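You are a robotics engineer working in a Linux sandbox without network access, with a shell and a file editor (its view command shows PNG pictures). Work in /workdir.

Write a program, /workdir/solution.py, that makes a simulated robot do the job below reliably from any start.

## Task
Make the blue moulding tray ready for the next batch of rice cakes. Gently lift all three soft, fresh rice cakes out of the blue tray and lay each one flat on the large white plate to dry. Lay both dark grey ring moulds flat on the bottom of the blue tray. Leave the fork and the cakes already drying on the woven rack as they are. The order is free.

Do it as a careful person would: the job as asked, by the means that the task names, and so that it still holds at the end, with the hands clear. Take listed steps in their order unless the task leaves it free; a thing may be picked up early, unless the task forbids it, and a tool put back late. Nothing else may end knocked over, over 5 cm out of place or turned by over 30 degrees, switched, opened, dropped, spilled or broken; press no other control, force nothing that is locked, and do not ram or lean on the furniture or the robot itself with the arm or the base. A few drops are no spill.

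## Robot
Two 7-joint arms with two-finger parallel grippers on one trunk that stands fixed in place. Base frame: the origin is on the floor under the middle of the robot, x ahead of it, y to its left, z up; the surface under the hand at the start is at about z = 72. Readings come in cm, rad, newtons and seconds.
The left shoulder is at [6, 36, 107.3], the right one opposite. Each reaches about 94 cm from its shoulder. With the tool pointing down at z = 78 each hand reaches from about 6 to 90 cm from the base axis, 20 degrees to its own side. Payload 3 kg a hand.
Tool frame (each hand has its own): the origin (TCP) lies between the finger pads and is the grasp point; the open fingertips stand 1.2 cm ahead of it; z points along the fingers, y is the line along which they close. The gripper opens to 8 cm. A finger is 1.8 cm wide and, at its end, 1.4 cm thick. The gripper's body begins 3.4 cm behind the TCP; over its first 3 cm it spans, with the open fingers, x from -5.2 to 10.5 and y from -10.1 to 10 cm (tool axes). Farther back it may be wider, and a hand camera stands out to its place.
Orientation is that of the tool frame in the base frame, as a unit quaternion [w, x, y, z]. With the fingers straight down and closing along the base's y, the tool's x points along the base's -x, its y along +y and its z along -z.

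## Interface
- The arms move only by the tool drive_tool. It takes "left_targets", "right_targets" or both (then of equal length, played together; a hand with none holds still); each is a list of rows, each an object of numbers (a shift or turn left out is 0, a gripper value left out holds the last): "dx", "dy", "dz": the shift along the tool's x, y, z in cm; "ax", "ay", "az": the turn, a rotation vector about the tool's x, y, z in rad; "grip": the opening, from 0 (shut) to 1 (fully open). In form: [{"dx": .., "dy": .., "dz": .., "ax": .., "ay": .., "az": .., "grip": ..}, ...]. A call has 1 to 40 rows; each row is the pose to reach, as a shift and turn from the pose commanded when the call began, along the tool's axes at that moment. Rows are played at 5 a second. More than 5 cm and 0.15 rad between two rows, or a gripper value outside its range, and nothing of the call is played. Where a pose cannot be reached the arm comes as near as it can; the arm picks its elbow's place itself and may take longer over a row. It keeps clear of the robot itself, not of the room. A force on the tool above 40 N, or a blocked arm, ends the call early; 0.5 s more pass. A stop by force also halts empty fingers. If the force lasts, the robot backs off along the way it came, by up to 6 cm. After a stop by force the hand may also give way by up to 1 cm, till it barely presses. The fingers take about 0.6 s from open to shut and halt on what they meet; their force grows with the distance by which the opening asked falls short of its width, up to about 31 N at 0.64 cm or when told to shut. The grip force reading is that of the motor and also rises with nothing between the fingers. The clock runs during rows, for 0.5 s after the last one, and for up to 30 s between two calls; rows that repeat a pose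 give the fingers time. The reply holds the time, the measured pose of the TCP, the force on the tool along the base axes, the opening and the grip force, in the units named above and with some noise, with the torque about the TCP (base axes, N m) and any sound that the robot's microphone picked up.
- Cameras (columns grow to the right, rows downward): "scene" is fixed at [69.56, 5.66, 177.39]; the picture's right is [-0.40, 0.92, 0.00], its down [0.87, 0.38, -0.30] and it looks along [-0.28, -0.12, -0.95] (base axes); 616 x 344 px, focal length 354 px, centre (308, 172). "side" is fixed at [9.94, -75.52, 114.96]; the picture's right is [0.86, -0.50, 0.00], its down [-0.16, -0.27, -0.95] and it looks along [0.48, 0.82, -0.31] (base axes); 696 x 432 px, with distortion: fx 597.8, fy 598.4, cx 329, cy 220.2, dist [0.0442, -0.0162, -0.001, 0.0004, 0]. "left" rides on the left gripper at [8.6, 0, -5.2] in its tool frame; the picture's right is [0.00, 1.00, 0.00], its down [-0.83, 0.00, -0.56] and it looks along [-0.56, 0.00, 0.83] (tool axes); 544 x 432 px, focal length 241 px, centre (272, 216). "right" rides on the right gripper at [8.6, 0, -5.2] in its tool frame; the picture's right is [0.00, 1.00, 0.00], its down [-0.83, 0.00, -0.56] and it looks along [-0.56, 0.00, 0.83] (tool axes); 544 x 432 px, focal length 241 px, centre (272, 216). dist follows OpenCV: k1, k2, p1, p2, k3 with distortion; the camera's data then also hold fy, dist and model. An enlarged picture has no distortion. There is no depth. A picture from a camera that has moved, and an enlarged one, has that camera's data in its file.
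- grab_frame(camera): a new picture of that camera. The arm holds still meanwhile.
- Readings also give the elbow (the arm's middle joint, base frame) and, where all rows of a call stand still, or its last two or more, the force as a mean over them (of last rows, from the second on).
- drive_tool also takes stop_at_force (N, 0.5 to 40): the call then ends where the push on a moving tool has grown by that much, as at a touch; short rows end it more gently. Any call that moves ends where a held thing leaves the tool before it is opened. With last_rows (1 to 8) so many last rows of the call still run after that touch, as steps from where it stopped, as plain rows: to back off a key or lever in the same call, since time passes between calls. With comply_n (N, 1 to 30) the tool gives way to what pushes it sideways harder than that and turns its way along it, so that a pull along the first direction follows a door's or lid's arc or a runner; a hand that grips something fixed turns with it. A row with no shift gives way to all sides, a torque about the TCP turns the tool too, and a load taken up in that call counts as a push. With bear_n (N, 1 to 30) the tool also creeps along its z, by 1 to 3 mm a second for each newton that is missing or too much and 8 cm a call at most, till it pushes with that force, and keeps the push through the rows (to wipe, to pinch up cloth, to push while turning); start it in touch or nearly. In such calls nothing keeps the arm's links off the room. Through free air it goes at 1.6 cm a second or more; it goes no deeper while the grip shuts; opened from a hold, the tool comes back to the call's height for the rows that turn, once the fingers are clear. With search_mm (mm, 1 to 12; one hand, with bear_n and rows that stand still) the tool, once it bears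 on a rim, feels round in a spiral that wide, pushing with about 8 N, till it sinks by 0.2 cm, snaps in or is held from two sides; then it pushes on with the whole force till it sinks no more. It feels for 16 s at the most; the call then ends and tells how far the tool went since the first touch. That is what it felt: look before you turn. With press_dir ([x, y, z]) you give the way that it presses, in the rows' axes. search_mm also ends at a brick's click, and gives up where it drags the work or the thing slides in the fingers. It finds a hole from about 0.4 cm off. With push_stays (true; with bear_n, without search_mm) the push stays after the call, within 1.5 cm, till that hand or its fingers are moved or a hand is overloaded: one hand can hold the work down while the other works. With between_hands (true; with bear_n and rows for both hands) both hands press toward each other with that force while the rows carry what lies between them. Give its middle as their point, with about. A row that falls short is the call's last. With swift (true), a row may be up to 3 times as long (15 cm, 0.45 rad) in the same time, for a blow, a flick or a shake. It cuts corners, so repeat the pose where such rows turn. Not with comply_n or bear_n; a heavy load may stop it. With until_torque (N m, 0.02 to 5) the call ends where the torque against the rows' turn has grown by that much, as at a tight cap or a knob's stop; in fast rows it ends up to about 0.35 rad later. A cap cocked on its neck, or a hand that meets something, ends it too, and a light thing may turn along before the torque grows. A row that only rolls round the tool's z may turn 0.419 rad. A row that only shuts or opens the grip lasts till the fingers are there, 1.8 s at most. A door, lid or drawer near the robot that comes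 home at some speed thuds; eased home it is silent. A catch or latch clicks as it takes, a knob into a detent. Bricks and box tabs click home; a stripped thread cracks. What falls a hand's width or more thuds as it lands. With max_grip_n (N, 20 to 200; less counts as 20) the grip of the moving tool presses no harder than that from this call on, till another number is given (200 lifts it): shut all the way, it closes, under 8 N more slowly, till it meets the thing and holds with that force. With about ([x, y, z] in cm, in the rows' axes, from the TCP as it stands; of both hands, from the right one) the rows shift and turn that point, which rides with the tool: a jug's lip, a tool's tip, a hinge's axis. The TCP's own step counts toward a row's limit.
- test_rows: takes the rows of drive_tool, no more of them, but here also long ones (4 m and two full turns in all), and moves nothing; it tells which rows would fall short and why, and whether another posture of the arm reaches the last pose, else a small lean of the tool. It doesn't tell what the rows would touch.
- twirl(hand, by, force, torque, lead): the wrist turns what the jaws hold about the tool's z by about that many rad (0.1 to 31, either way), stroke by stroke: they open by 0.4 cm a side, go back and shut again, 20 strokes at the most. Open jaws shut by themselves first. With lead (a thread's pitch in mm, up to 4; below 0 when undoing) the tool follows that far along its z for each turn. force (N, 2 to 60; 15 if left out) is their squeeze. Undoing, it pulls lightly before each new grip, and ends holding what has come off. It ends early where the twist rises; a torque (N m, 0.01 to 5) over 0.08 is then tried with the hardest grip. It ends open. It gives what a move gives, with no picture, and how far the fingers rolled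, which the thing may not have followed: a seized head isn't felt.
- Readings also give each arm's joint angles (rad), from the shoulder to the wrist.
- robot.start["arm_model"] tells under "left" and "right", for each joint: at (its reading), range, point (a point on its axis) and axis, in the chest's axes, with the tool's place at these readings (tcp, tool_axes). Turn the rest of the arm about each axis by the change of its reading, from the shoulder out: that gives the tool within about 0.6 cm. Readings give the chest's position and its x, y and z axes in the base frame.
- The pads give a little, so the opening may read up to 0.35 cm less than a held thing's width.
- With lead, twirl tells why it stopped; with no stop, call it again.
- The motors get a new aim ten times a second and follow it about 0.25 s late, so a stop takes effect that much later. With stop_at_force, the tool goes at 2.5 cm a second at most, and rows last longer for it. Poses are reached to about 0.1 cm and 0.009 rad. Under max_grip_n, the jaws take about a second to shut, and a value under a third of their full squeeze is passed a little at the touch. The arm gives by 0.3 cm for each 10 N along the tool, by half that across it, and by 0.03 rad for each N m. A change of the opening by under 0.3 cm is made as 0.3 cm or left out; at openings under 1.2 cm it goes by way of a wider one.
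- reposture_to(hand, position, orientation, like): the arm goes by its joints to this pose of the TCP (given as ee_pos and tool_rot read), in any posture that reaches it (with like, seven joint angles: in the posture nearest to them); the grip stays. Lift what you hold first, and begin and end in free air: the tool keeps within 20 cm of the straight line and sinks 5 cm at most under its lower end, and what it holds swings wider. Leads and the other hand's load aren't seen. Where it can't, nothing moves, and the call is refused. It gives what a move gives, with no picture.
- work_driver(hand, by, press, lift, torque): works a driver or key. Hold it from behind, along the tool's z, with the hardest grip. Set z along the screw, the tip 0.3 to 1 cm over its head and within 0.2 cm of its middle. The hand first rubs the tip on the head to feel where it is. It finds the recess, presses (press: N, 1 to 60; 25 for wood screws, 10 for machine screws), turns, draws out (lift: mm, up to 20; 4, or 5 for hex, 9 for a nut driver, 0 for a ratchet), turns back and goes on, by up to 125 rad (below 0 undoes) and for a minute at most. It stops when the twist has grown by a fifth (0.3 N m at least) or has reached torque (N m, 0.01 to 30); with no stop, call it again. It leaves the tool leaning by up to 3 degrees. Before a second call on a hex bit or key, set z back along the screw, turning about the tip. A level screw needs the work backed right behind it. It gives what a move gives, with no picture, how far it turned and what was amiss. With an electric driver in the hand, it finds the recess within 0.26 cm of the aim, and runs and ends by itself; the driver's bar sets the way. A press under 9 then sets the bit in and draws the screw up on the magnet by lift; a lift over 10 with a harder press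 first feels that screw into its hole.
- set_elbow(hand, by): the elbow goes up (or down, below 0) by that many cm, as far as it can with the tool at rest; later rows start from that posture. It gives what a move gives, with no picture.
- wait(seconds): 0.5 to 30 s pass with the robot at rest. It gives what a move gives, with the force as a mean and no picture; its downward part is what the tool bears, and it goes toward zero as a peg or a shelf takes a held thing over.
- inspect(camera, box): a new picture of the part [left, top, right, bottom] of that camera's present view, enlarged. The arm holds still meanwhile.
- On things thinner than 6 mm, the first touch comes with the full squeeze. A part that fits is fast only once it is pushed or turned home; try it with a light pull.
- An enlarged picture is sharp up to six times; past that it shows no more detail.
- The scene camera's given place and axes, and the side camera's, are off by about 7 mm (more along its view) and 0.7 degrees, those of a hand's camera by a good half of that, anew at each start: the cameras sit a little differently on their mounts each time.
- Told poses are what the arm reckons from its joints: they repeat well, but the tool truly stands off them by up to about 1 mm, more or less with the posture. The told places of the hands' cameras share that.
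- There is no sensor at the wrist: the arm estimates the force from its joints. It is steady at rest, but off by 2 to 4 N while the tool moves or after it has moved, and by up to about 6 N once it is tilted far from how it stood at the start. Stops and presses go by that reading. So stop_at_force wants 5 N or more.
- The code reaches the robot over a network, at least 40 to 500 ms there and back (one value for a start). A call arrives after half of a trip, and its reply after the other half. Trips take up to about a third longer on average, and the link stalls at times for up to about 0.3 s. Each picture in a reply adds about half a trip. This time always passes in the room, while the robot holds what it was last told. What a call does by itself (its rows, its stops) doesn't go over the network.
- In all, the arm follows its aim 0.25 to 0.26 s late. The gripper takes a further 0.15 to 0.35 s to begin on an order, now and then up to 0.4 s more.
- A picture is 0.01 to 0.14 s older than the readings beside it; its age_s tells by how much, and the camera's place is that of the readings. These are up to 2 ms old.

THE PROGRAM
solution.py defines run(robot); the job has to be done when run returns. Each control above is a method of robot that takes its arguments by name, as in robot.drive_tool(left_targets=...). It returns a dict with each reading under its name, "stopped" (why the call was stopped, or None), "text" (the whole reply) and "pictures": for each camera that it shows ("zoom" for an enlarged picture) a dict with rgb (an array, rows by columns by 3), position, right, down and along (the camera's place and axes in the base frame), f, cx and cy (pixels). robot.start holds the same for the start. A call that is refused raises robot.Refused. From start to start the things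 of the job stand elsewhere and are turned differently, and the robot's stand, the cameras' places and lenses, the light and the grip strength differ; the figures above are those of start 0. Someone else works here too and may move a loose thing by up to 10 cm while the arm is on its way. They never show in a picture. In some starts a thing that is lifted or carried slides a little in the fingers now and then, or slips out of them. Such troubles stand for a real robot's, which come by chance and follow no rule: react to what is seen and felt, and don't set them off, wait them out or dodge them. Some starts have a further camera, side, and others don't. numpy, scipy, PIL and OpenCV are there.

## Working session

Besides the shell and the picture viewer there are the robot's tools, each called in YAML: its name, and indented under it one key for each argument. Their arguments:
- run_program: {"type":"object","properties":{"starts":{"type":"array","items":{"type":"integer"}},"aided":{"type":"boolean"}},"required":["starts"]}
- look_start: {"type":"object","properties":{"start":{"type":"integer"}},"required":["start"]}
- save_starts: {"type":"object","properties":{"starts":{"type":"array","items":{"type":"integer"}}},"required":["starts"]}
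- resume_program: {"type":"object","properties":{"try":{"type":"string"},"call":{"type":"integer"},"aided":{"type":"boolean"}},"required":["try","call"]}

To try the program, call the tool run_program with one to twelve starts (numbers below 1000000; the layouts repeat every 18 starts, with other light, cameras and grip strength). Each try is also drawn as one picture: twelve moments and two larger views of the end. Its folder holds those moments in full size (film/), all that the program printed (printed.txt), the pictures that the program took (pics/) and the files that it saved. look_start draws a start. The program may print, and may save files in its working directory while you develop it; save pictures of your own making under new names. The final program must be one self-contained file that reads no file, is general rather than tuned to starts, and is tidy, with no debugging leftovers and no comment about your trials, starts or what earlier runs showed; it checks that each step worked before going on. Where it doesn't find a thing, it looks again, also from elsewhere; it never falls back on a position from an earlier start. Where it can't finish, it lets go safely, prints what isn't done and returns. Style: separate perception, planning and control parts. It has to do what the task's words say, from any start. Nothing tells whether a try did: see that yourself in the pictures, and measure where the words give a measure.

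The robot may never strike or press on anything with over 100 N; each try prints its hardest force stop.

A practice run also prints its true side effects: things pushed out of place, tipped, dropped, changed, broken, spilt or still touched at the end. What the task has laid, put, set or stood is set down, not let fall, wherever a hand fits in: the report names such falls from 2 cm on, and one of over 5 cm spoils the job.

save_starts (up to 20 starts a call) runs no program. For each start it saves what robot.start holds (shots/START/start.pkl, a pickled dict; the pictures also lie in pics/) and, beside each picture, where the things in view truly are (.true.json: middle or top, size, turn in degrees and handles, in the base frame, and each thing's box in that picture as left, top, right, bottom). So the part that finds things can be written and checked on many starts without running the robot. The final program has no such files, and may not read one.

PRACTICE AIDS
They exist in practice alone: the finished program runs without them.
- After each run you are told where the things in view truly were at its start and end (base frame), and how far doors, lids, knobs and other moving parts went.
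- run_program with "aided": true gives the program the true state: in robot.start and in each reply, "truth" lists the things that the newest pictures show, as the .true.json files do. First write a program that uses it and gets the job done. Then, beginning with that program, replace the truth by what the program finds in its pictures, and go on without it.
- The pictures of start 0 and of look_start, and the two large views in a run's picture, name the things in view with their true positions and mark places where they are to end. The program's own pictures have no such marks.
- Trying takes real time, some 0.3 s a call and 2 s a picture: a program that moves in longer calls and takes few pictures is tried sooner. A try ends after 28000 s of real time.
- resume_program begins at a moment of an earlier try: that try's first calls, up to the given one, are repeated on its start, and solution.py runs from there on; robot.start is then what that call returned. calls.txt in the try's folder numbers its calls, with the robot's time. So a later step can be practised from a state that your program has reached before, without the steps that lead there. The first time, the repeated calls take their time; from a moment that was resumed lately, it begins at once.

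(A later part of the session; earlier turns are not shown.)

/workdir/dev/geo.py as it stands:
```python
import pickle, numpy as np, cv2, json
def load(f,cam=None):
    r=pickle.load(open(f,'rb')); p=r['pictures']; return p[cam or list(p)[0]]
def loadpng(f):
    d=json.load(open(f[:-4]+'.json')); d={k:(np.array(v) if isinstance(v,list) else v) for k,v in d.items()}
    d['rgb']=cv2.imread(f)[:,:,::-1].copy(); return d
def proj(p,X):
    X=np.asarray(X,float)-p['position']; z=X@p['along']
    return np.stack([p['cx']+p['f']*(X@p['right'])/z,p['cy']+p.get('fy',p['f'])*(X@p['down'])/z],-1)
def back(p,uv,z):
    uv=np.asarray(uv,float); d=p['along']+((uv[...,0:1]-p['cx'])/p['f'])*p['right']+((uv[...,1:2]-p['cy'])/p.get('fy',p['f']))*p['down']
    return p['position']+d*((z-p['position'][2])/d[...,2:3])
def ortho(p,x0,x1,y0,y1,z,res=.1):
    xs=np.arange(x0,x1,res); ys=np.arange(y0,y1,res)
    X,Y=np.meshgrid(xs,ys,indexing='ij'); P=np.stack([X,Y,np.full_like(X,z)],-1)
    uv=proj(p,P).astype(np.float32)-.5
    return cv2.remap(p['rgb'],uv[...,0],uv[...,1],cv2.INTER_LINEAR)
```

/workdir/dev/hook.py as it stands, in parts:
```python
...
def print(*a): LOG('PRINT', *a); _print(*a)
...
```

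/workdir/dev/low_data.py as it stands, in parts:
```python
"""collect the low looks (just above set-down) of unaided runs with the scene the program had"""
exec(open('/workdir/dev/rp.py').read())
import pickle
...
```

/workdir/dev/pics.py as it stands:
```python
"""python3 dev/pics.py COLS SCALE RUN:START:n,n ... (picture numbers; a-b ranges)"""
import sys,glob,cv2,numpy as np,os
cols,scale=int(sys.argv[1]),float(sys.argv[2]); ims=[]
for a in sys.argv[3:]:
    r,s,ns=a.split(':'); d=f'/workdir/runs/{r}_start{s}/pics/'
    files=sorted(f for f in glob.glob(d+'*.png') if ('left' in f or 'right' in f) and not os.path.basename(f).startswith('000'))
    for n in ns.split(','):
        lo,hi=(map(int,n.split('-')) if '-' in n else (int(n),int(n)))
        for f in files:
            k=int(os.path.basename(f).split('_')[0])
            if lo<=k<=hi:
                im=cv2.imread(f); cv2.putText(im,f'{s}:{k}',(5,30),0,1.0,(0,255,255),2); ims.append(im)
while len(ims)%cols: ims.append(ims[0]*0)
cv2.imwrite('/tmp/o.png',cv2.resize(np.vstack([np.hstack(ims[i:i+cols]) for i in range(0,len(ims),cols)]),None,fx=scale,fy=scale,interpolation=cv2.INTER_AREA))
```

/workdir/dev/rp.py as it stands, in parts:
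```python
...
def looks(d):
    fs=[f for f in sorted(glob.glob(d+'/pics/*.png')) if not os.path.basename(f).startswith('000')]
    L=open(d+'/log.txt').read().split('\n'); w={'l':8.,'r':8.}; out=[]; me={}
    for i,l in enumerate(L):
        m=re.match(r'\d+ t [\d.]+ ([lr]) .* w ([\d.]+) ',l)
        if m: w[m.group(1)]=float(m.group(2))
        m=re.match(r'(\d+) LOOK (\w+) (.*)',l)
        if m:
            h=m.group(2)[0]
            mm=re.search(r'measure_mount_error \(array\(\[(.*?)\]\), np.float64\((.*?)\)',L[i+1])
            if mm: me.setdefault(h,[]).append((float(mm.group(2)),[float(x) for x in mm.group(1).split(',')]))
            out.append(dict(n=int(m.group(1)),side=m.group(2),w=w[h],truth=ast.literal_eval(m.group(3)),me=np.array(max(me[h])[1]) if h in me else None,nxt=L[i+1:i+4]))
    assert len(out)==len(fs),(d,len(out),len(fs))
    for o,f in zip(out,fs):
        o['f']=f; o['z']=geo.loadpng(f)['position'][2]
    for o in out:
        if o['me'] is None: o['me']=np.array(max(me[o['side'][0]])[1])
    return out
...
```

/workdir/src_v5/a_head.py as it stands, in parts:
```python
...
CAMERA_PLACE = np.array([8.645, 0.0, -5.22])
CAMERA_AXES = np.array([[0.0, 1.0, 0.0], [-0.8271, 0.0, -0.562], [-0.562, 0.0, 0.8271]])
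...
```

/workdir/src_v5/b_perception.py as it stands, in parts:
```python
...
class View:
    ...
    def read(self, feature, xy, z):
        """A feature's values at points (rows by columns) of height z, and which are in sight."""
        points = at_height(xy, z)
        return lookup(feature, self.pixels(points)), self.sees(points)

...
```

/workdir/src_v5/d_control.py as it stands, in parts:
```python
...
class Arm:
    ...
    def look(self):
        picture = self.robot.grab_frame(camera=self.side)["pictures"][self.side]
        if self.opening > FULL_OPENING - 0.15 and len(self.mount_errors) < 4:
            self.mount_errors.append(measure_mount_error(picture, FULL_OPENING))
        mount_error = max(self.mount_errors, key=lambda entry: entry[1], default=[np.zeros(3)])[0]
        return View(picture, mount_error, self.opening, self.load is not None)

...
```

run_program:
  starts: [133,134,135,136,137,138,139,140,141]

```text
start 133: the program ran to its end; ended at 416 s after 176 calls; force stops 0; side effects: none; picture: runs/038_start133/film.png
truly, at the start (base frame, cm): fresh rice cake middle [34.8, -12.6, 73.0]; dinner plate middle [74.4, -12.3, 73.5], turned 6.0 degrees; fresh rice cake middle [40.9, -14.5, 73.0]; fresh rice cake middle [40.0, -4.1, 73.0]; ring mould middle [54.3, -1.3, 72.6], turned -174.0 degrees; blue tray top [35.2, -7.3, 72.3], turned -88.0 degrees; ring mould middle [71.8, 10.6, 72.6], turned -89.0 degrees; drying rice cake middle [55.6, 24.0, 72.7], turned -154.0 degrees; drying rice cake middle [62.1, 24.2, 72.7], turned -110.0 degrees; drying rice cake middle [62.0, 18.6, 72.7], turned 154.0 degrees; drying rice cake middle [55.7, 18.1, 72.7], turned 67.0 degrees; drying rice cake middle [62.0, 29.6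, 72.7], turned -11.0 degrees; drying rice cake middle [55.3, 30.2, 72.7], turned -164.0 degrees; drying rice cake middle [67.3, 23.9, 72.8], turned -97.0 degrees; drying rice cake middle [49.2, 25.1, 72.7], turned 144.0 degrees; drying rice cake middle [67.4, 18.7, 72.8], turned -113.0 degrees
truly, at the end (base frame, cm): fresh rice cake middle [72.5, -15.4, 73.4]; dinner plate middle [74.4, -12.3, 73.5], turned 6.0 degrees; fresh rice cake middle [72.5, -8.8, 73.4]; fresh rice cake middle [78.2, -12.0, 73.6]; ring mould middle [39.9, -2.0, 72.9], turned -174.0 degrees; blue tray top [35.2, -7.3, 72.3], turned -88.0 degrees; ring mould middle [35.6, -17.0, 72.9], turned -106.0 degrees; drying rice cake middle [61.7, 48.3, 72.8], turned 67.0 degrees; drying rice cake middle [57.3, 42.5, 72.7], turned -69.0 degrees; drying rice cake middle [62.9, 42.7, 72.7], turned -148.0 degrees; drying rice cake middle [55.4, 48.3, 72.7], turned 142.0 degrees; drying rice cake middle [67.1, 48.1, 72.7], turned 179.0 degrees; drying rice cake middle [68.1, 42.0, 72.8], turned -69.0 degrees; drying rice cake middle [62.4, 36.7, 72.7], turned -29.0 degrees; drying rice cake middle [56.4, 36.4, 72.7], turned 97.0 degrees; drying rice cake middle [50.9, 42.8, 72.7], turned -121.0 degrees
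Looking again: the rice cake did not come up with the hand.
Looking again: the rice cake did not come up with the hand.
Done: the cakes lie on the plate and the rings in the tray.

start 134: the program ran to its end; ended at 273 s after 137 calls; force stops 0; side effects: none; picture: runs/038_start134/film.png
truly, at the start (base frame, cm): fresh rice cake middle [34.1, -11.3, 73.1]; dinner plate middle [77.5, -8.2, 73.5], turned -16.0 degrees; fresh rice cake middle [33.4, -18.3, 73.2]; fresh rice cake middle [42.6, -15.6, 73.2]; ring mould middle [74.9, 15.2, 72.8], turned -102.0 degrees; blue tray top [39.2, -11.2, 72.4], turned -175.0 degrees; ring mould middle [64.8, 14.4, 72.6], turned 118.0 degrees; drying rice cake middle [49.4, 24.3, 72.7], turned -82.0 degrees; drying rice cake middle [55.7, 23.1, 72.7], turned 67.0 degrees; drying rice cake middle [43.5, 25.5, 72.8], turned 43.0 degrees; drying rice cake middle [49.2, 30.1, 72.7], turned 144.0 degrees; drying rice cake middle [55.6, 29.0, 72.7], turned -154.0 degrees; drying rice cake middle [44.0, 31.1, 72.7], turned -156.0 degrees; drying rice cake middle [37.6, 24.7, 72.7], turned 112.0 degrees; drying rice cake middle [62.0, 23.6, 72.7], turned 154.0 degrees; drying rice cake middle [38.6, 30.9, 72.7], turned -108.0 degrees
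truly, at the end (base frame, cm): fresh rice cake middle [79.5, -11.8, 73.5]; dinner plate middle [77.5, -8.2, 73.5], turned -16.0 degrees; fresh rice cake middle [73.8, -9.4, 73.5]; fresh rice cake middle [78.6, -5.2, 73.6]; ring mould middle [44.6, -15.3, 73.1], turned -105.0 degrees; blue tray top [39.1, -11.1, 72.4], turned -175.0 degrees; ring mould middle [29.2, -11.8, 73.0], turned 93.0 degrees; drying rice cake middle [57.3, 47.5, 72.7], turned -69.0 degrees; drying rice cake middle [62.4, 41.7, 72.7], turned -29.0 degrees; drying rice cake middle [62.9, 47.7, 72.7], turned -148.0 degrees; drying rice cake middle [56.4, 41.4, 72.7], turned 97.0 degrees; drying rice cake middle [68.1, 47.0, 72.8], turned -69.0 degrees; drying rice cake middle [61.7, 53.3, 72.8], turned 67.0 degrees; drying rice cake middle [67.8, 41.8, 72.7], turned -161.0 degrees; drying rice cake middle [55.4, 53.3, 72.7], turned 142.0 degrees; drying rice cake middle [50.9, 47.8, 72.7], turned -121.0 degrees
Done: the cakes lie on the plate and the rings in the tray.

start 135: the program ran to its end; ended at 282 s after 141 calls; force stops 0; side effects: none; picture: runs/038_start135/film.png
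truly, at the start (base frame, cm): fresh rice cake middle [33.3, -3.2, 73.0]; dinner plate middle [69.7, -4.9, 73.4], turned -76.0 degrees; fresh rice cake middle [39.4, -5.2, 73.0]; fresh rice cake middle [38.7, 5.1, 73.0]; ring mould middle [58.4, 19.2, 72.6], turned -161.0 degrees; blue tray top [33.9, 2.0, 72.3], turned -89.0 degrees; ring mould middle [75.0, 19.3, 72.8], turned -147.0 degrees; drying rice cake middle [55.7, 28.1, 72.7], turned 67.0 degrees; drying rice cake middle [49.4, 29.3, 72.7], turned -82.0 degrees; drying rice cake middle [55.6, 34.0, 72.7], turned -154.0 degrees; drying rice cake middle [62.0, 28.6, 72.7], turned 154.0 degrees; drying rice cake middle [49.2, 35.1, 72.7], turned 144.0 degrees; drying rice cake middle [43.5, 30.5, 72.8], turned 43.0 degrees; drying rice cake middle [62.1, 34.2, 72.7], turned -110.0 degrees; drying rice cake middle [44.0, 36.1, 72.7], turned -156.0 degrees; drying rice cake middle [67.4, 28.7, 72.8], turned -113.0 degrees
truly, at the end (base frame, cm): fresh rice cake middle [72.6, 0.0, 73.4]; dinner plate middle [74.7, -3.1, 73.5], turned -79.0 degrees; fresh rice cake middle [72.4, -6.8, 73.4]; fresh rice cake middle [78.6, -4.2, 73.6]; ring mould middle [38.4, 7.2, 72.9], turned -127.0 degrees; blue tray top [33.9, 2.1, 72.3], turned -89.0 degrees; ring mould middle [33.7, -7.6, 72.9], turned 153.0 degrees; drying rice cake middle [62.4, 46.7, 72.7], turned -29.0 degrees; drying rice cake middle [56.4, 46.4, 72.7], turned 97.0 degrees; drying rice cake middle [62.0, 39.6, 72.7], turned -11.0 degrees; drying rice cake middle [55.3, 40.2, 72.7], turned -164.0 degrees; drying rice cake middle [67.8, 46.8, 72.7], turned -161.0 degrees; drying rice cake middle [57.3, 52.5, 72.7], turned -69.0 degrees; drying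 rice cake middle [62.9, 52.7, 72.7], turned -148.0 degrees; drying rice cake middle [67.3, 39.2, 72.8], turned 6.0 degrees; drying rice cake middle [50.0, 46.6, 72.8], turned 173.0 degrees
Done: the cakes lie on the plate and the rings in the tray.

start 136: the program ran to its end; ended at 300 s after 137 calls; force stops 0; side effects: none; picture: runs/038_start136/film.png
truly, at the start (base frame, cm): fresh rice cake middle [38.3, -8.2, 73.0]; dinner plate middle [76.3, -10.2, 73.4], turned -98.0 degrees; fresh rice cake middle [44.4, -10.2, 73.0]; fresh rice cake middle [43.7, 0.1, 73.0]; ring mould middle [61.2, 11.0, 72.6], turned 44.0 degrees; blue tray top [38.8, -2.9, 72.3], turned -89.0 degrees; ring mould middle [76.8, 13.3, 72.6], turned 20.0 degrees; drying rice cake middle [54.4, 24.3, 72.7], turned -82.0 degrees; drying rice cake middle [60.7, 23.1, 72.7], turned 67.0 degrees; drying rice cake middle [60.6, 29.0, 72.7], turned -154.0 degrees; drying rice cake middle [54.2, 30.1, 72.7], turned 144.0 degrees; drying rice cake middle [48.5, 25.5, 72.8], turned 43.0 degrees; drying rice cake middle [49.0, 31.1, 72.7], turned -156.0 degrees; drying rice cake middle [60.3, 35.2, 72.7], turned -164.0 degrees; drying rice cake middle [67.0, 23.6, 72.7], turned 154.0 degrees; drying rice cake middle [67.1, 29.2, 72.7], turned -110.0 degrees
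truly, at the end (base frame, cm): fresh rice cake middle [74.5, -6.7, 73.4]; dinner plate middle [76.3, -10.2, 73.4], turned -98.0 degrees; fresh rice cake middle [74.6, -13.0, 73.4]; fresh rice cake middle [80.2, -9.9, 73.5]; ring mould middle [44.1, -7.7, 72.9], turned 44.0 degrees; blue tray top [38.9, -2.9, 72.3], turned -89.0 degrees; ring mould middle [43.8, 2.3, 72.9], turned 23.0 degrees; drying rice cake middle [62.3, 47.5, 72.7], turned -69.0 degrees; drying rice cake middle [61.4, 41.4, 72.7], turned 97.0 degrees; drying rice cake middle [55.8, 47.8, 72.7], turned -121.0 degrees; drying rice cake middle [55.0, 41.6, 72.8], turned 173.0 degrees; drying rice cake middle [67.4, 41.8, 72.7], turned -29.0 degrees; drying rice cake middle [60.4, 53.3, 72.7], turned 142.0 degrees; drying rice cake middle [67.9, 47.7, 72.7], turned -148.0 degrees; drying rice cake middle [60.3, 35.2, 72.7], turned -164.0 degrees; drying rice cake middle [54.1, 53.5, 72.8], turned -76.0 degrees
Done: the cakes lie on the plate and the rings in the tray.

start 137: the program ran to its end; ended at 697 s after 368 calls; force stops 2, the hardest at 61 N; side effects: ring was dropped, not set down; ring mould was let fall 5 cm into its place; picture: runs/038_start137/film.png
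truly, at the start (base frame, cm): fresh rice cake middle [34.8, -2.6, 73.0]; dinner plate middle [74.2, -3.0, 73.5], turned -80.0 degrees; fresh rice cake middle [40.4, -5.6, 73.0]; fresh rice cake middle [41.5, 4.7, 73.0]; ring mould middle [63.8, 18.2, 72.6], turned -50.0 degrees; blue tray top [36.2, 2.5, 72.3], turned -99.0 degrees; ring mould middle [74.5, 19.6, 72.8], turned 39.0 degrees; drying rice cake middle [62.0, 28.6, 72.7], turned 154.0 degrees; drying rice cake middle [62.1, 34.2, 72.7], turned -110.0 degrees; drying rice cake middle [67.4, 28.7, 72.8], turned -113.0 degrees; drying rice cake middle [67.3, 33.9, 72.8], turned -97.0 degrees; drying rice cake middle [55.7, 28.1, 72.7], turned 67.0 degrees; drying rice cake middle [55.6, 34.0, 72.7], turned -154.0 degrees; drying rice cake middle [62.0, 39.6, 72.7], turned -11.0 degrees; drying rice cake middle [67.3, 39.2, 72.8], turned 6.0 degrees; drying rice cake middle [72.7, 28.7, 72.8], turned 64.0 degrees
truly, at the end (base frame, cm): fresh rice cake middle [75.7, 4.6, 73.6]; dinner plate middle [79.4, 4.4, 73.5], turned -82.0 degrees; fresh rice cake middle [41.0, -5.8, 73.0]; fresh rice cake middle [80.9, 7.7, 73.5]; ring mould middle [33.1, -5.0, 72.9], turned -58.0 degrees; blue tray top [37.0, 2.1, 72.3], turned -100.0 degrees; ring mould middle [46.8, 12.9, 73.0], turned 78.0 degrees; drying rice cake middle [62.4, 46.7, 72.7], turned -29.0 degrees; drying rice cake middle [56.4, 46.4, 72.7], turned 97.0 degrees; drying rice cake middle [62.0, 39.6, 72.7], turned -11.0 degrees; drying rice cake middle [55.3, 40.2, 72.7], turned -164.0 degrees; drying rice cake middle [57.3, 52.5, 72.7], turned -69.0 degrees; drying rice cake middle [67.8, 46.8, 72.7], turned -161.0 degrees; drying rice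 cake middle [62.9, 52.7, 72.7], turned -148.0 degrees; drying rice cake middle [67.3, 39.2, 72.8], turned 6.0 degrees; drying rice cake middle [50.0, 46.6, 72.8], turned 173.0 degrees
Looking again: the plate is not to be found.
Looking again: the plate is not to be found.
Looking again: the rice cake did not come up with the hand.
Looking again: the plate is not to be found.
Looking again: the ring mould could not be brought to the tray.
Looking again: the hand met something on its way down.
Looking again: the hand met something on its way down.
Looking again: the hand met something on its way down.
Looking again: there is no way to take the ring mould.
Not done: a rice cake does not lie well in the plate; a ring mould does not lie well in the tray.

start 138: the program ran to its end; ended at 279 s after 136 calls; force stops 0; side effects: none; picture: runs/038_start138/film.png
truly, at the start (base frame, cm): fresh rice cake middle [34.9, 2.8, 73.0]; dinner plate middle [79.0, -13.3, 73.5], turned 101.0 degrees; fresh rice cake middle [28.9, 4.9, 73.0]; fresh rice cake middle [29.4, -5.4, 73.0]; ring mould middle [55.6, 8.1, 72.6], turned 37.0 degrees; blue tray top [34.3, -2.4, 72.3], turned 90.0 degrees; ring mould middle [72.8, 13.0, 72.6], turned 165.0 degrees; drying rice cake middle [55.6, 29.0, 72.7], turned -154.0 degrees; drying rice cake middle [55.7, 23.1, 72.7], turned 67.0 degrees; drying rice cake middle [62.1, 29.2, 72.7], turned -110.0 degrees; drying rice cake middle [62.0, 23.6, 72.7], turned 154.0 degrees; drying rice cake middle [49.4, 24.3, 72.7], turned -82.0 degrees; drying rice cake middle [49.2, 30.1, 72.7], turned 144.0 degrees; drying rice cake middle [55.3, 35.2, 72.7], turned -164.0 degrees; drying rice cake middle [62.0,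 34.6, 72.7], turned -11.0 degrees; drying rice cake middle [67.3, 28.9, 72.8], turned -97.0 degrees
truly, at the end (base frame, cm): fresh rice cake middle [81.7, -16.1, 73.4]; dinner plate middle [79.0, -13.3, 73.5], turned 101.0 degrees; fresh rice cake middle [75.6, -14.5, 73.6]; fresh rice cake middle [80.0, -10.2, 73.5]; ring mould middle [29.2, -7.7, 72.9], turned 33.0 degrees; blue tray top [34.3, -2.4, 72.3], turned 90.0 degrees; ring mould middle [29.3, 2.3, 72.9], turned 164.0 degrees; drying rice cake middle [57.3, 47.5, 72.7], turned -69.0 degrees; drying rice cake middle [62.4, 41.7, 72.7], turned -29.0 degrees; drying rice cake middle [62.9, 47.7, 72.7], turned -148.0 degrees; drying rice cake middle [56.4, 41.4, 72.7], turned 97.0 degrees; drying rice cake middle [67.8, 41.8, 72.7], turned -161.0 degrees; drying rice cake middle [55.4, 53.3, 72.7], turned 142.0 degrees; drying rice cake middle [50.9, 47.8, 72.7], turned -121.0 degrees; drying rice cake middle [50.0, 41.6, 72.8], turned 173.0 degrees; drying rice cake middle [62.0, 34.6, 72.7], turned -11.0 degrees
Done: the cakes lie on the plate and the rings in the tray.

start 139: the program ran to its end; ended at 282 s after 141 calls; force stops 0; side effects: none; picture: runs/038_start139/film.png
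truly, at the start (base frame, cm): fresh rice cake middle [32.1, -4.2, 73.3]; dinner plate middle [76.2, -8.3, 73.4], turned 105.0 degrees; fresh rice cake middle [30.1, -10.3, 73.3]; fresh rice cake middle [40.9, -9.2, 73.2]; ring mould middle [50.9, 16.9, 72.6], turned -179.0 degrees; blue tray top [37.7, -4.5, 72.5], turned -177.0 degrees; ring mould middle [67.2, 14.0, 72.6], turned 80.0 degrees; drying rice cake middle [60.7, 23.1, 72.7], turned 67.0 degrees; drying rice cake middle [54.4, 24.3, 72.7], turned -82.0 degrees; drying rice cake middle [67.0, 23.6, 72.7], turned 154.0 degrees; drying rice cake middle [60.6, 29.0, 72.7], turned -154.0 degrees; drying rice cake middle [54.2, 30.0, 72.7], turned 144.0 degrees; drying rice cake middle [48.5, 25.5, 72.8], turned 43.0 degrees; drying rice cake middle [67.1, 29.2, 72.7], turned -110.0 degrees; drying rice cake middle [72.4, 23.7, 72.8], turned -113.0 degrees; drying rice cake middle [49.0, 31.1, 72.7], turned -156.0 degrees
truly, at the end (base frame, cm): fresh rice cake middle [76.1, -4.6, 73.4]; dinner plate middle [77.3, -0.5, 73.4], turned 107.0 degrees; fresh rice cake middle [81.5, -0.6, 73.5]; fresh rice cake middle [74.9, 2.0, 73.4]; ring mould middle [27.5, -5.1, 73.3], turned 138.0 degrees; blue tray top [37.8, -4.5, 72.5], turned -177.0 degrees; ring mould middle [42.9, -9.3, 73.1], turned 80.0 degrees; drying rice cake middle [62.3, 47.5, 72.7], turned -69.0 degrees; drying rice cake middle [61.4, 41.4, 72.7], turned 97.0 degrees; drying rice cake middle [55.9, 47.8, 72.7], turned -121.0 degrees; drying rice cake middle [55.0, 41.6, 72.8], turned 173.0 degrees; drying rice cake middle [67.4, 41.7, 72.7], turned -29.0 degrees; drying rice cake middle [60.4, 53.3, 72.7], turned 142.0 degrees; drying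 rice cake middle [67.9, 47.7, 72.7], turned -148.0 degrees; drying rice cake middle [60.3, 35.2, 72.7], turned -164.0 degrees; drying rice cake middle [54.1, 53.5, 72.8], turned -76.0 degrees
Done: the cakes lie on the plate and the rings in the tray.

start 140: the program ran to its end; ended at 277 s after 137 calls; force stops 0; side effects: none; picture: runs/038_start140/film.png
truly, at the start (base frame, cm): fresh rice cake middle [33.3, -8.2, 73.0]; dinner plate middle [71.9, -12.9, 73.4], turned 164.0 degrees; fresh rice cake middle [39.4, -10.2, 73.0]; fresh rice cake middle [38.7, 0.1, 73.0]; ring mould middle [57.9, 10.5, 72.6], turned -162.0 degrees; blue tray top [33.8, -2.9, 72.3], turned -89.0 degrees; ring mould middle [68.0, 13.0, 72.6], turned -90.0 degrees; drying rice cake middle [55.7, 23.1, 72.7], turned 67.0 degrees; drying rice cake middle [62.0, 23.6, 72.7], turned 154.0 degrees; drying rice cake middle [67.4, 23.7, 72.8], turned -113.0 degrees; drying rice cake middle [62.1, 29.2, 72.7], turned -110.0 degrees; drying rice cake middle [55.6, 29.0, 72.7], turned -154.0 degrees; drying rice cake middle [49.4, 24.3, 72.7], turned -82.0 degrees; drying rice cake middle [67.3, 28.9, 72.8], turned -97.0 degrees; drying rice cake middle [72.7, 23.7, 72.8], turned 64.0 degrees; drying rice cake middle [49.2, 30.1, 72.7], turned 144.0 degrees
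truly, at the end (base frame, cm): fresh rice cake middle [70.4, -9.5, 73.4]; dinner plate middle [71.9, -12.9, 73.4], turned 164.0 degrees; fresh rice cake middle [70.3, -15.9, 73.4]; fresh rice cake middle [76.0, -12.7, 73.6]; ring mould middle [39.1, -7.9, 72.9], turned -158.0 degrees; blue tray top [33.9, -2.9, 72.3], turned -89.0 degrees; ring mould middle [38.4, 1.9, 72.9], turned -90.0 degrees; drying rice cake middle [57.3, 47.5, 72.7], turned -69.0 degrees; drying rice cake middle [62.4, 41.8, 72.7], turned -29.0 degrees; drying rice cake middle [62.9, 47.7, 72.7], turned -148.0 degrees; drying rice cake middle [56.4, 41.4, 72.7], turned 97.0 degrees; drying rice cake middle [61.7, 53.3, 72.8], turned 67.0 degrees; drying rice cake middle [68.1, 47.0, 72.8], turned -69.0 degrees; drying rice cake middle [67.8, 41.8, 72.7], turned -161.0 degrees; drying rice cake middle [50.8, 47.8, 72.7], turned -121.0 degrees; drying rice cake middle [55.4, 53.3, 72.7], turned 142.0 degrees
Done: the cakes lie on the plate and the rings in the tray.

start 141: the program ran to its end; ended at 301 s after 136 calls; force stops 0; side effects: none; picture: runs/038_start141/film.png
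truly, at the start (base frame, cm): fresh rice cake middle [38.3, -3.2, 73.0]; dinner plate middle [70.4, -4.8, 73.2], turned 89.0 degrees; fresh rice cake middle [44.4, -5.2, 73.0]; fresh rice cake middle [43.7, 5.1, 73.0]; ring mould middle [64.2, 16.4, 72.6], turned 153.0 degrees; blue tray top [38.8, 2.1, 72.3], turned -89.0 degrees; ring mould middle [73.0, 18.0, 72.6], turned -90.0 degrees; drying rice cake middle [60.6, 34.0, 72.7], turned -154.0 degrees; drying rice cake middle [54.2, 35.1, 72.7], turned 144.0 degrees; drying rice cake middle [60.7, 28.1, 72.7], turned 67.0 degrees; drying rice cake middle [54.4, 29.3, 72.7], turned -82.0 degrees; drying rice cake middle [60.3, 40.2, 72.7], turned -164.0 degrees; drying rice cake middle [67.1, 34.2, 72.7], turned -110.0 degrees; drying rice cake middle [54.0, 41.0, 72.7], turned -48.0 degrees; drying rice cake middle [67.0, 28.6, 72.7], turned 154.0 degrees; drying rice cake middle [67.0, 39.7, 72.7], turned -11.0 degrees
truly, at the end (base frame, cm): fresh rice cake middle [68.1, -1.0, 73.3]; dinner plate middle [70.4, -4.8, 73.2], turned 89.0 degrees; fresh rice cake middle [67.4, -7.4, 73.3]; fresh rice cake middle [74.2, -4.6, 73.3]; ring mould middle [43.6, 7.1, 72.9], turned 153.0 degrees; blue tray top [38.9, 2.1, 72.3], turned -89.0 degrees; ring mould middle [38.9, -7.7, 72.9], turned -167.0 degrees; drying rice cake middle [61.4, 46.4, 72.7], turned 97.0 degrees; drying rice cake middle [55.0, 46.6, 72.8], turned 173.0 degrees; drying rice cake middle [60.3, 40.2, 72.7], turned -164.0 degrees; drying rice cake middle [54.0, 41.0, 72.7], turned -48.0 degrees; drying rice cake middle [67.4, 46.8, 72.7], turned -29.0 degrees; drying rice cake middle [62.3, 52.5, 72.7], turned -69.0 degrees; drying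 rice cake middle [67.0, 39.7, 72.7], turned -11.0 degrees; drying rice cake middle [55.8, 52.8, 72.7], turned -121.0 degrees; drying rice cake middle [60.6, 34.0, 72.7], turned -154.0 degrees
Done: the cakes lie on the plate and the rings in the tray.
```

View /workdir/runs/038_start137/film.png

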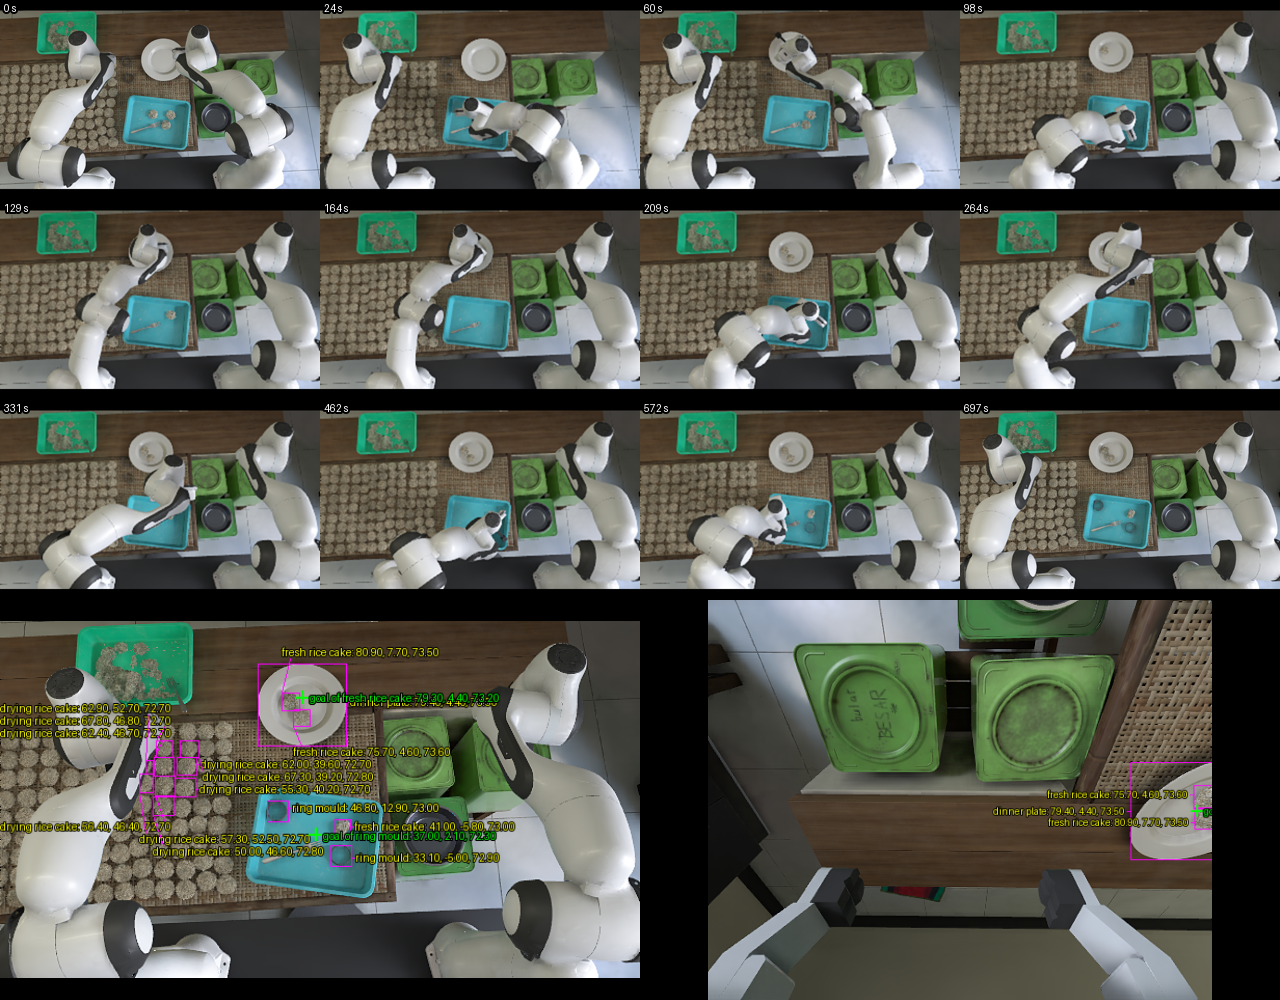

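```bash
cd /workdir && cat > /tmp/t6.py <<'EOF'
exec(open('/workdir/dev/rp.py').read())
d='/workdir/runs/038_start137'
fs=[f for f in sorted(glob.glob(d+'/pics/*.png')) if not os.path.basename(f).startswith('000')]
calls=[l.split() for l in open(d+'/calls.txt') if 'grab_frame' in l]
for f,c in zip(fs,calls):
    p=geo.loadpng(f); ax=np.array([p['right'],p['down'],p['along']]); t=p['position']-(CAMERA_AXES@CAMERA_PLACE)@ax
    R=(CAMERA_AXES.T@ax).T; a=Rotation.from_matrix(R*[-1,1,-1]).as_euler('ZYX')*[1,-1,1]
    print(os.path.basename(f)[:5],c[0],c[1],np.round(t,1),np.round(a,2),end=' | ' if int(c[0])%1==0 and fs.index(f)%2==0 else '\n')
EOF
python3 /tmp/t6.py
```

```text
003_r 3 4.3 [ 63.1  -3.  105.9] [ 0.  -0.1  0. ] | 006_r 5 7.0 [ 41.4  -5.1 104.2] [-0.   -0.35  0.01]
008_r 7 11.5 [41.2  4.6 80.7] [ 0.   -0.01 -0.  ] | 019_r 15 25.6 [41.2  4.5 74.7] [ 0. -0.  0.]
021_r 17 27.4 [41.2  4.5 75.4] [ 0. -0.  0.] | 024_r 19 34.2 [77.7 -2.7 80.7] [ 0.   -0.01  0.  ]
026_r 21 37.0 [77.7 -2.7 92.9] [ 0. -0.  0.] | 031_r 24 54.4 [82.3  4.4 80.9] [-2.83 -0.5  -0.  ]
035_r 27 60.3 [80.7  7.4 76.8] [-2.38 -0.5  -0.01] | 047_r 36 79.6 [ 63.2  -3.  106. ] [ 0.  -0.1 -0. ]
050_r 38 82.3 [ 41.4  -5.1 104.1] [-0.   -0.35  0.01] | 054_l 41 91.6 [34.5 -2.3 80.7] [-1.2 -0.   0. ]
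064_l 49 105.7 [34.7 -2.4 74.6] [-1.2 -0.  -0. ] | 066_l 51 107.5 [34.6 -2.4 75.3] [-1.2 -0.  -0. ]
069_l 53 114.7 [75.6  4.9 80.9] [ 0.01  0.   -0.  ] | 072_l 56 119.5 [75.5  4.7 76.5] [-0.   -0.01 -0.  ]
082_l 64 133.3 [ 62.9  -3.  105.8] [-0.  -0.1  0. ] | 084_l 66 136.1 [ 41.3  -5.  104.1] [ 0.   -0.35 -0.  ]
087_l 68 141.0 [40.2 -5.8 80.7] [-0.75  0.1  -0.  ] | 097_l 76 155.1 [40.3 -5.6 74.7] [-0.75  0.09 -0.  ]
099_l 78 156.9 [40.3 -5.6 75.4] [-0.75  0.09 -0.  ] | 102_l 80 163.8 [81.1  1.7 80.8] [-0.89  0.3  -0.  ]
105_l 83 168.6 [81.2  1.6 76.6] [-0.9  0.3 -0. ] | 107_l 85 171.8 [81.2  1.6 92.8] [-0.9  0.3  0. ]
110_l 87 176.1 [ 67.4  14.2 105. ] [-0.01 -0.19 -0.  ] | 112_l 89 179.5 [ 63.1  -3.  105.8] [ 0.  -0.1  0. ]
114_l 91 182.2 [ 53.4  -5.  103.5] [ 0.   -0.45  0.  ] | 117_l 93 185.6 [ 41.3   7.1 104.1] [ 0.   -0.35  0.  ]
119_l 95 188.4 [ 41.3  -5.  104.1] [-0.01 -0.35 -0.01] | 121_l 97 191.2 [ 41.3 -17.  104.1] [ 0.   -0.35 -0.  ]
123_l 99 194.5 [ 31.6  -4.9 103.5] [ 0.   -0.45  0.01] | 134_l 108 215.4 [ 41.2  -5.  104. ] [-0.01 -0.35 -0.  ]
136_l 110 217.9 [ 63.1  -2.9 105.8] [ 0.  -0.1  0. ] | 139_l 112 222.7 [40.2 -5.6 80.8] [-0.75  0.1   0.  ]
148_l 120 237.0 [40.3 -5.6 74.7] [-0.75  0.1  -0.  ] | 150_l 122 238.7 [40.3 -5.6 75.3] [-0.75  0.1  -0.  ]
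152_l 124 245.7 [81.2  1.5 80.8] [-0.9  0.3  0. ] | 156_l 127 250.5 [81.1  1.5 76.6] [-0.89  0.3  -0.01]
158_l 129 253.7 [81.   1.5 92.7] [-0.89  0.3  -0.01] | 160_l 131 258.0 [ 67.4  14.  105.1] [-0.  -0.2  0. ]
162_l 133 261.4 [ 63.1  -2.9 105.8] [ 0.   -0.1   0.01] | 165_l 135 264.1 [ 53.5  -5.  103.5] [ 0.   -0.45 -0.01]
167_l 137 267.5 [ 41.3   7.1 104.1] [ 0.   -0.36  0.  ] | 169_l 139 270.4 [ 41.3  -5.  104.1] [ 0.   -0.35  0.  ]
171_l 141 273.2 [ 41.3 -16.9 104. ] [ 0.   -0.35  0.  ] | 173_l 143 276.4 [ 31.5  -4.9 103.5] [-0.   -0.45 -0.  ]
184_l 152 297.2 [ 41.5  -5.1 104.1] [-0.   -0.35 -0.  ] | 186_l 154 299.8 [ 63.1  -3.  105.8] [-0.   -0.11  0.  ]
188_l 156 304.4 [40.3 -5.8 80.7] [-0.75  0.1  -0.  ] | 197_l 164 319.5 [40.3 -5.6 74.7] [-0.75  0.1  -0.  ]
199_l 166 321.2 [40.3 -5.6 75.4] [-0.75  0.1  -0.  ] | 206_l 172 331.3 [ 41.4  -5.1 104.1] [-0.01 -0.35  0.  ]
208_l 174 333.8 [ 63.   -2.9 105.8] [ 0.01 -0.1   0.01] | 210_l 176 338.5 [40.5 -5.7 80.8] [-0.29 -0.01 -0.03]
219_l 184 356.8 [40.4 -5.5 74.8] [-0.29  0.   -0.02] | 221_l 186 358.5 [40.5 -5.5 75.4] [-0.29  0.   -0.02]
223_l 188 365.3 [81.2  1.5 80.6] [-0.9   0.3  -0.01] | 226_l 191 370.1 [81.1  1.6 76.7] [-0.9  0.3  0. ]
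229_l 193 373.3 [81.2  1.5 92.7] [-0.9  0.3  0. ] | 231_l 195 377.8 [ 67.4  14.  105.3] [ 0.01 -0.21  0.  ]
233_l 197 381.2 [ 63.1  -2.9 105.7] [-0.   -0.1   0.01] | 235_l 199 383.9 [ 53.5  -5.  103.6] [ 0.   -0.45  0.  ]
237_l 201 387.3 [ 41.3   7.1 104. ] [ 0.   -0.36 -0.  ] | 239_l 203 390.1 [ 41.3  -5.  104.1] [-0.   -0.35 -0.  ]
241_l 205 392.9 [ 41.3 -16.9 104. ] [-0.   -0.35 -0.  ] | 244_l 207 396.2 [ 31.5  -5.  103.6] [ 0.01 -0.45  0.  ]
254_l 216 416.1 [ 41.4  -5.  104.1] [ 0.   -0.36  0.  ] | 256_l 218 418.6 [ 63.1  -2.9 105.8] [-0.  -0.1  0. ]
258_l 220 423.5 [63.8 18.2 80.8] [ 0.75 -0.    0.  ] | 268_l 229 444.9 [32.5 -4.6 80.7] [ 0.75 -0.    0.  ]
271_l 232 450.0 [32.6 -4.6 75.7] [0.75 0.01 0.  ] | 280_l 240 464.9 [ 41.3  -5.  104.1] [-0.   -0.35  0.  ]
282_l 242 467.5 [ 63.1  -2.9 105.9] [ 0.  -0.1  0. ] | 284_l 244 472.5 [74.8 19.7 80.8] [-1.2 -0.   0. ]
294_l 253 492.8 [42.1  6.3 80.9] [-0.6 -0.  -0. ] | 297_l 256 497.9 [42.   6.6 75.7] [-0.59  0.   -0.  ]
303_l 262 507.2 [42.1  6.4 80.8] [-0.15 -0.01 -0.  ] | 306_l 265 512.0 [42.   6.5 75.8] [-0.15  0.   -0.  ]
313_l 271 521.9 [42.   6.4 80.7] [ 0.3 -0.   0. ] | 316_l 274 527.0 [42.   6.5 75.7] [ 0.31 -0.    0.  ]
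322_l 280 536.0 [42.4  8.9 80.8] [ 0.45  0.   -0.  ] | 326_l 283 540.9 [42.4  8.9 75.8] [ 0.45 -0.   -0.  ]
332_l 289 552.0 [42.4  8.9 80.8] [-0.74  0.   -0.  ] | 335_l 292 557.1 [42.4  9.  75.7] [-0.75 -0.    0.01]
341_l 298 567.1 [40.4 11.8 80.8] [-1.35 -0.    0.  ] | 345_l 301 572.3 [40.4 11.8 75.7] [-1.35 -0.   -0.  ]
361_l 316 608.0 [ 63.1  -3.  106. ] [ 0.  -0.1  0. ] | 363_l 318 610.5 [ 41.3  -5.  104.1] [ 0.   -0.35 -0.  ]
365_l 320 615.0 [46.9 13.1 80.7] [-0.01 -0.01 -0.  ] | 376_l 331 633.6 [ 63.1  -2.9 105.8] [ 0.  -0.1  0. ]
379_l 333 636.2 [ 41.3  -5.  104.1] [ 0.   -0.35 -0.  ] | 381_l 335 640.5 [46.8 13.1 80.7] [-0.45 -0.   -0.  ]
392_l 346 658.4 [ 62.9  -3.2 105.9] [-0.01 -0.09  0.01] | 394_l 348 661.1 [ 41.3  -5.  104.2] [-0.   -0.35 -0.  ]
396_l 350 665.1 [46.8 13.1 80.7] [ 0.45 -0.    0.  ] | 408_l 361 683.8 [ 62.8  -2.9 106. ] [-0.   -0.09  0.  ]
410_l 363 686.4 [ 41.4  -4.9 104.1] [-0.01 -0.36 -0.  ] | 412_l 365 689.4 [ 41.4  -4.9 104.1] [ 0.   -0.36 -0.  ]
414_l 367 692.0 [ 63.  -3. 106.] [-0.  -0.1  0. ] | 
```

```bash
cd /workdir && python3 dev/pics.py 4 0.8 038:137:102-114,223-229 && cp /tmp/o.png /tmp/o1.png && python3 dev/pics.py 4 0.8 038:137:280-335 && cp /tmp/o.png /tmp/o2.png && python3 dev/pics.py 4 0.8 038:137:341-365 && cp /tmp/o.png /tmp/o3.png; sed -n 253,316p runs/038_start137/calls.txt | awk '{printf "%s:%s ",$1,$2}'
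```

```text
253:492.8 254:494.4 255:497.8 256:497.9 257:499.3 258:500.6 259:502.1 260:504.5 261:507.1 262:507.2 263:508.7 264:511.9 265:512.0 266:513.5 267:515.1 268:516.7 269:519.1 270:521.8 271:521.9 272:523.5 273:526.9 274:527.0 275:528.5 276:530.1 277:531.4 278:533.8 279:535.9 280:536.0 281:537.5 282:540.8 283:540.9 284:542.3 285:544.0 286:545.5 287:547.9 288:551.9 289:552.0 290:553.6 291:557.0 292:557.1 293:558.6 294:560.3 295:561.8 296:564.2 297:567.0 298:567.1 299:568.8 300:572.2 301:572.3 302:573.7 303:575.4 304:576.7 305:579.1 306:581.7 307:590.3 308:593.3 309:596.6 310:598.0 311:599.3 312:601.7 313:603.5 314:604.5 315:607.9 316:608.0 
```

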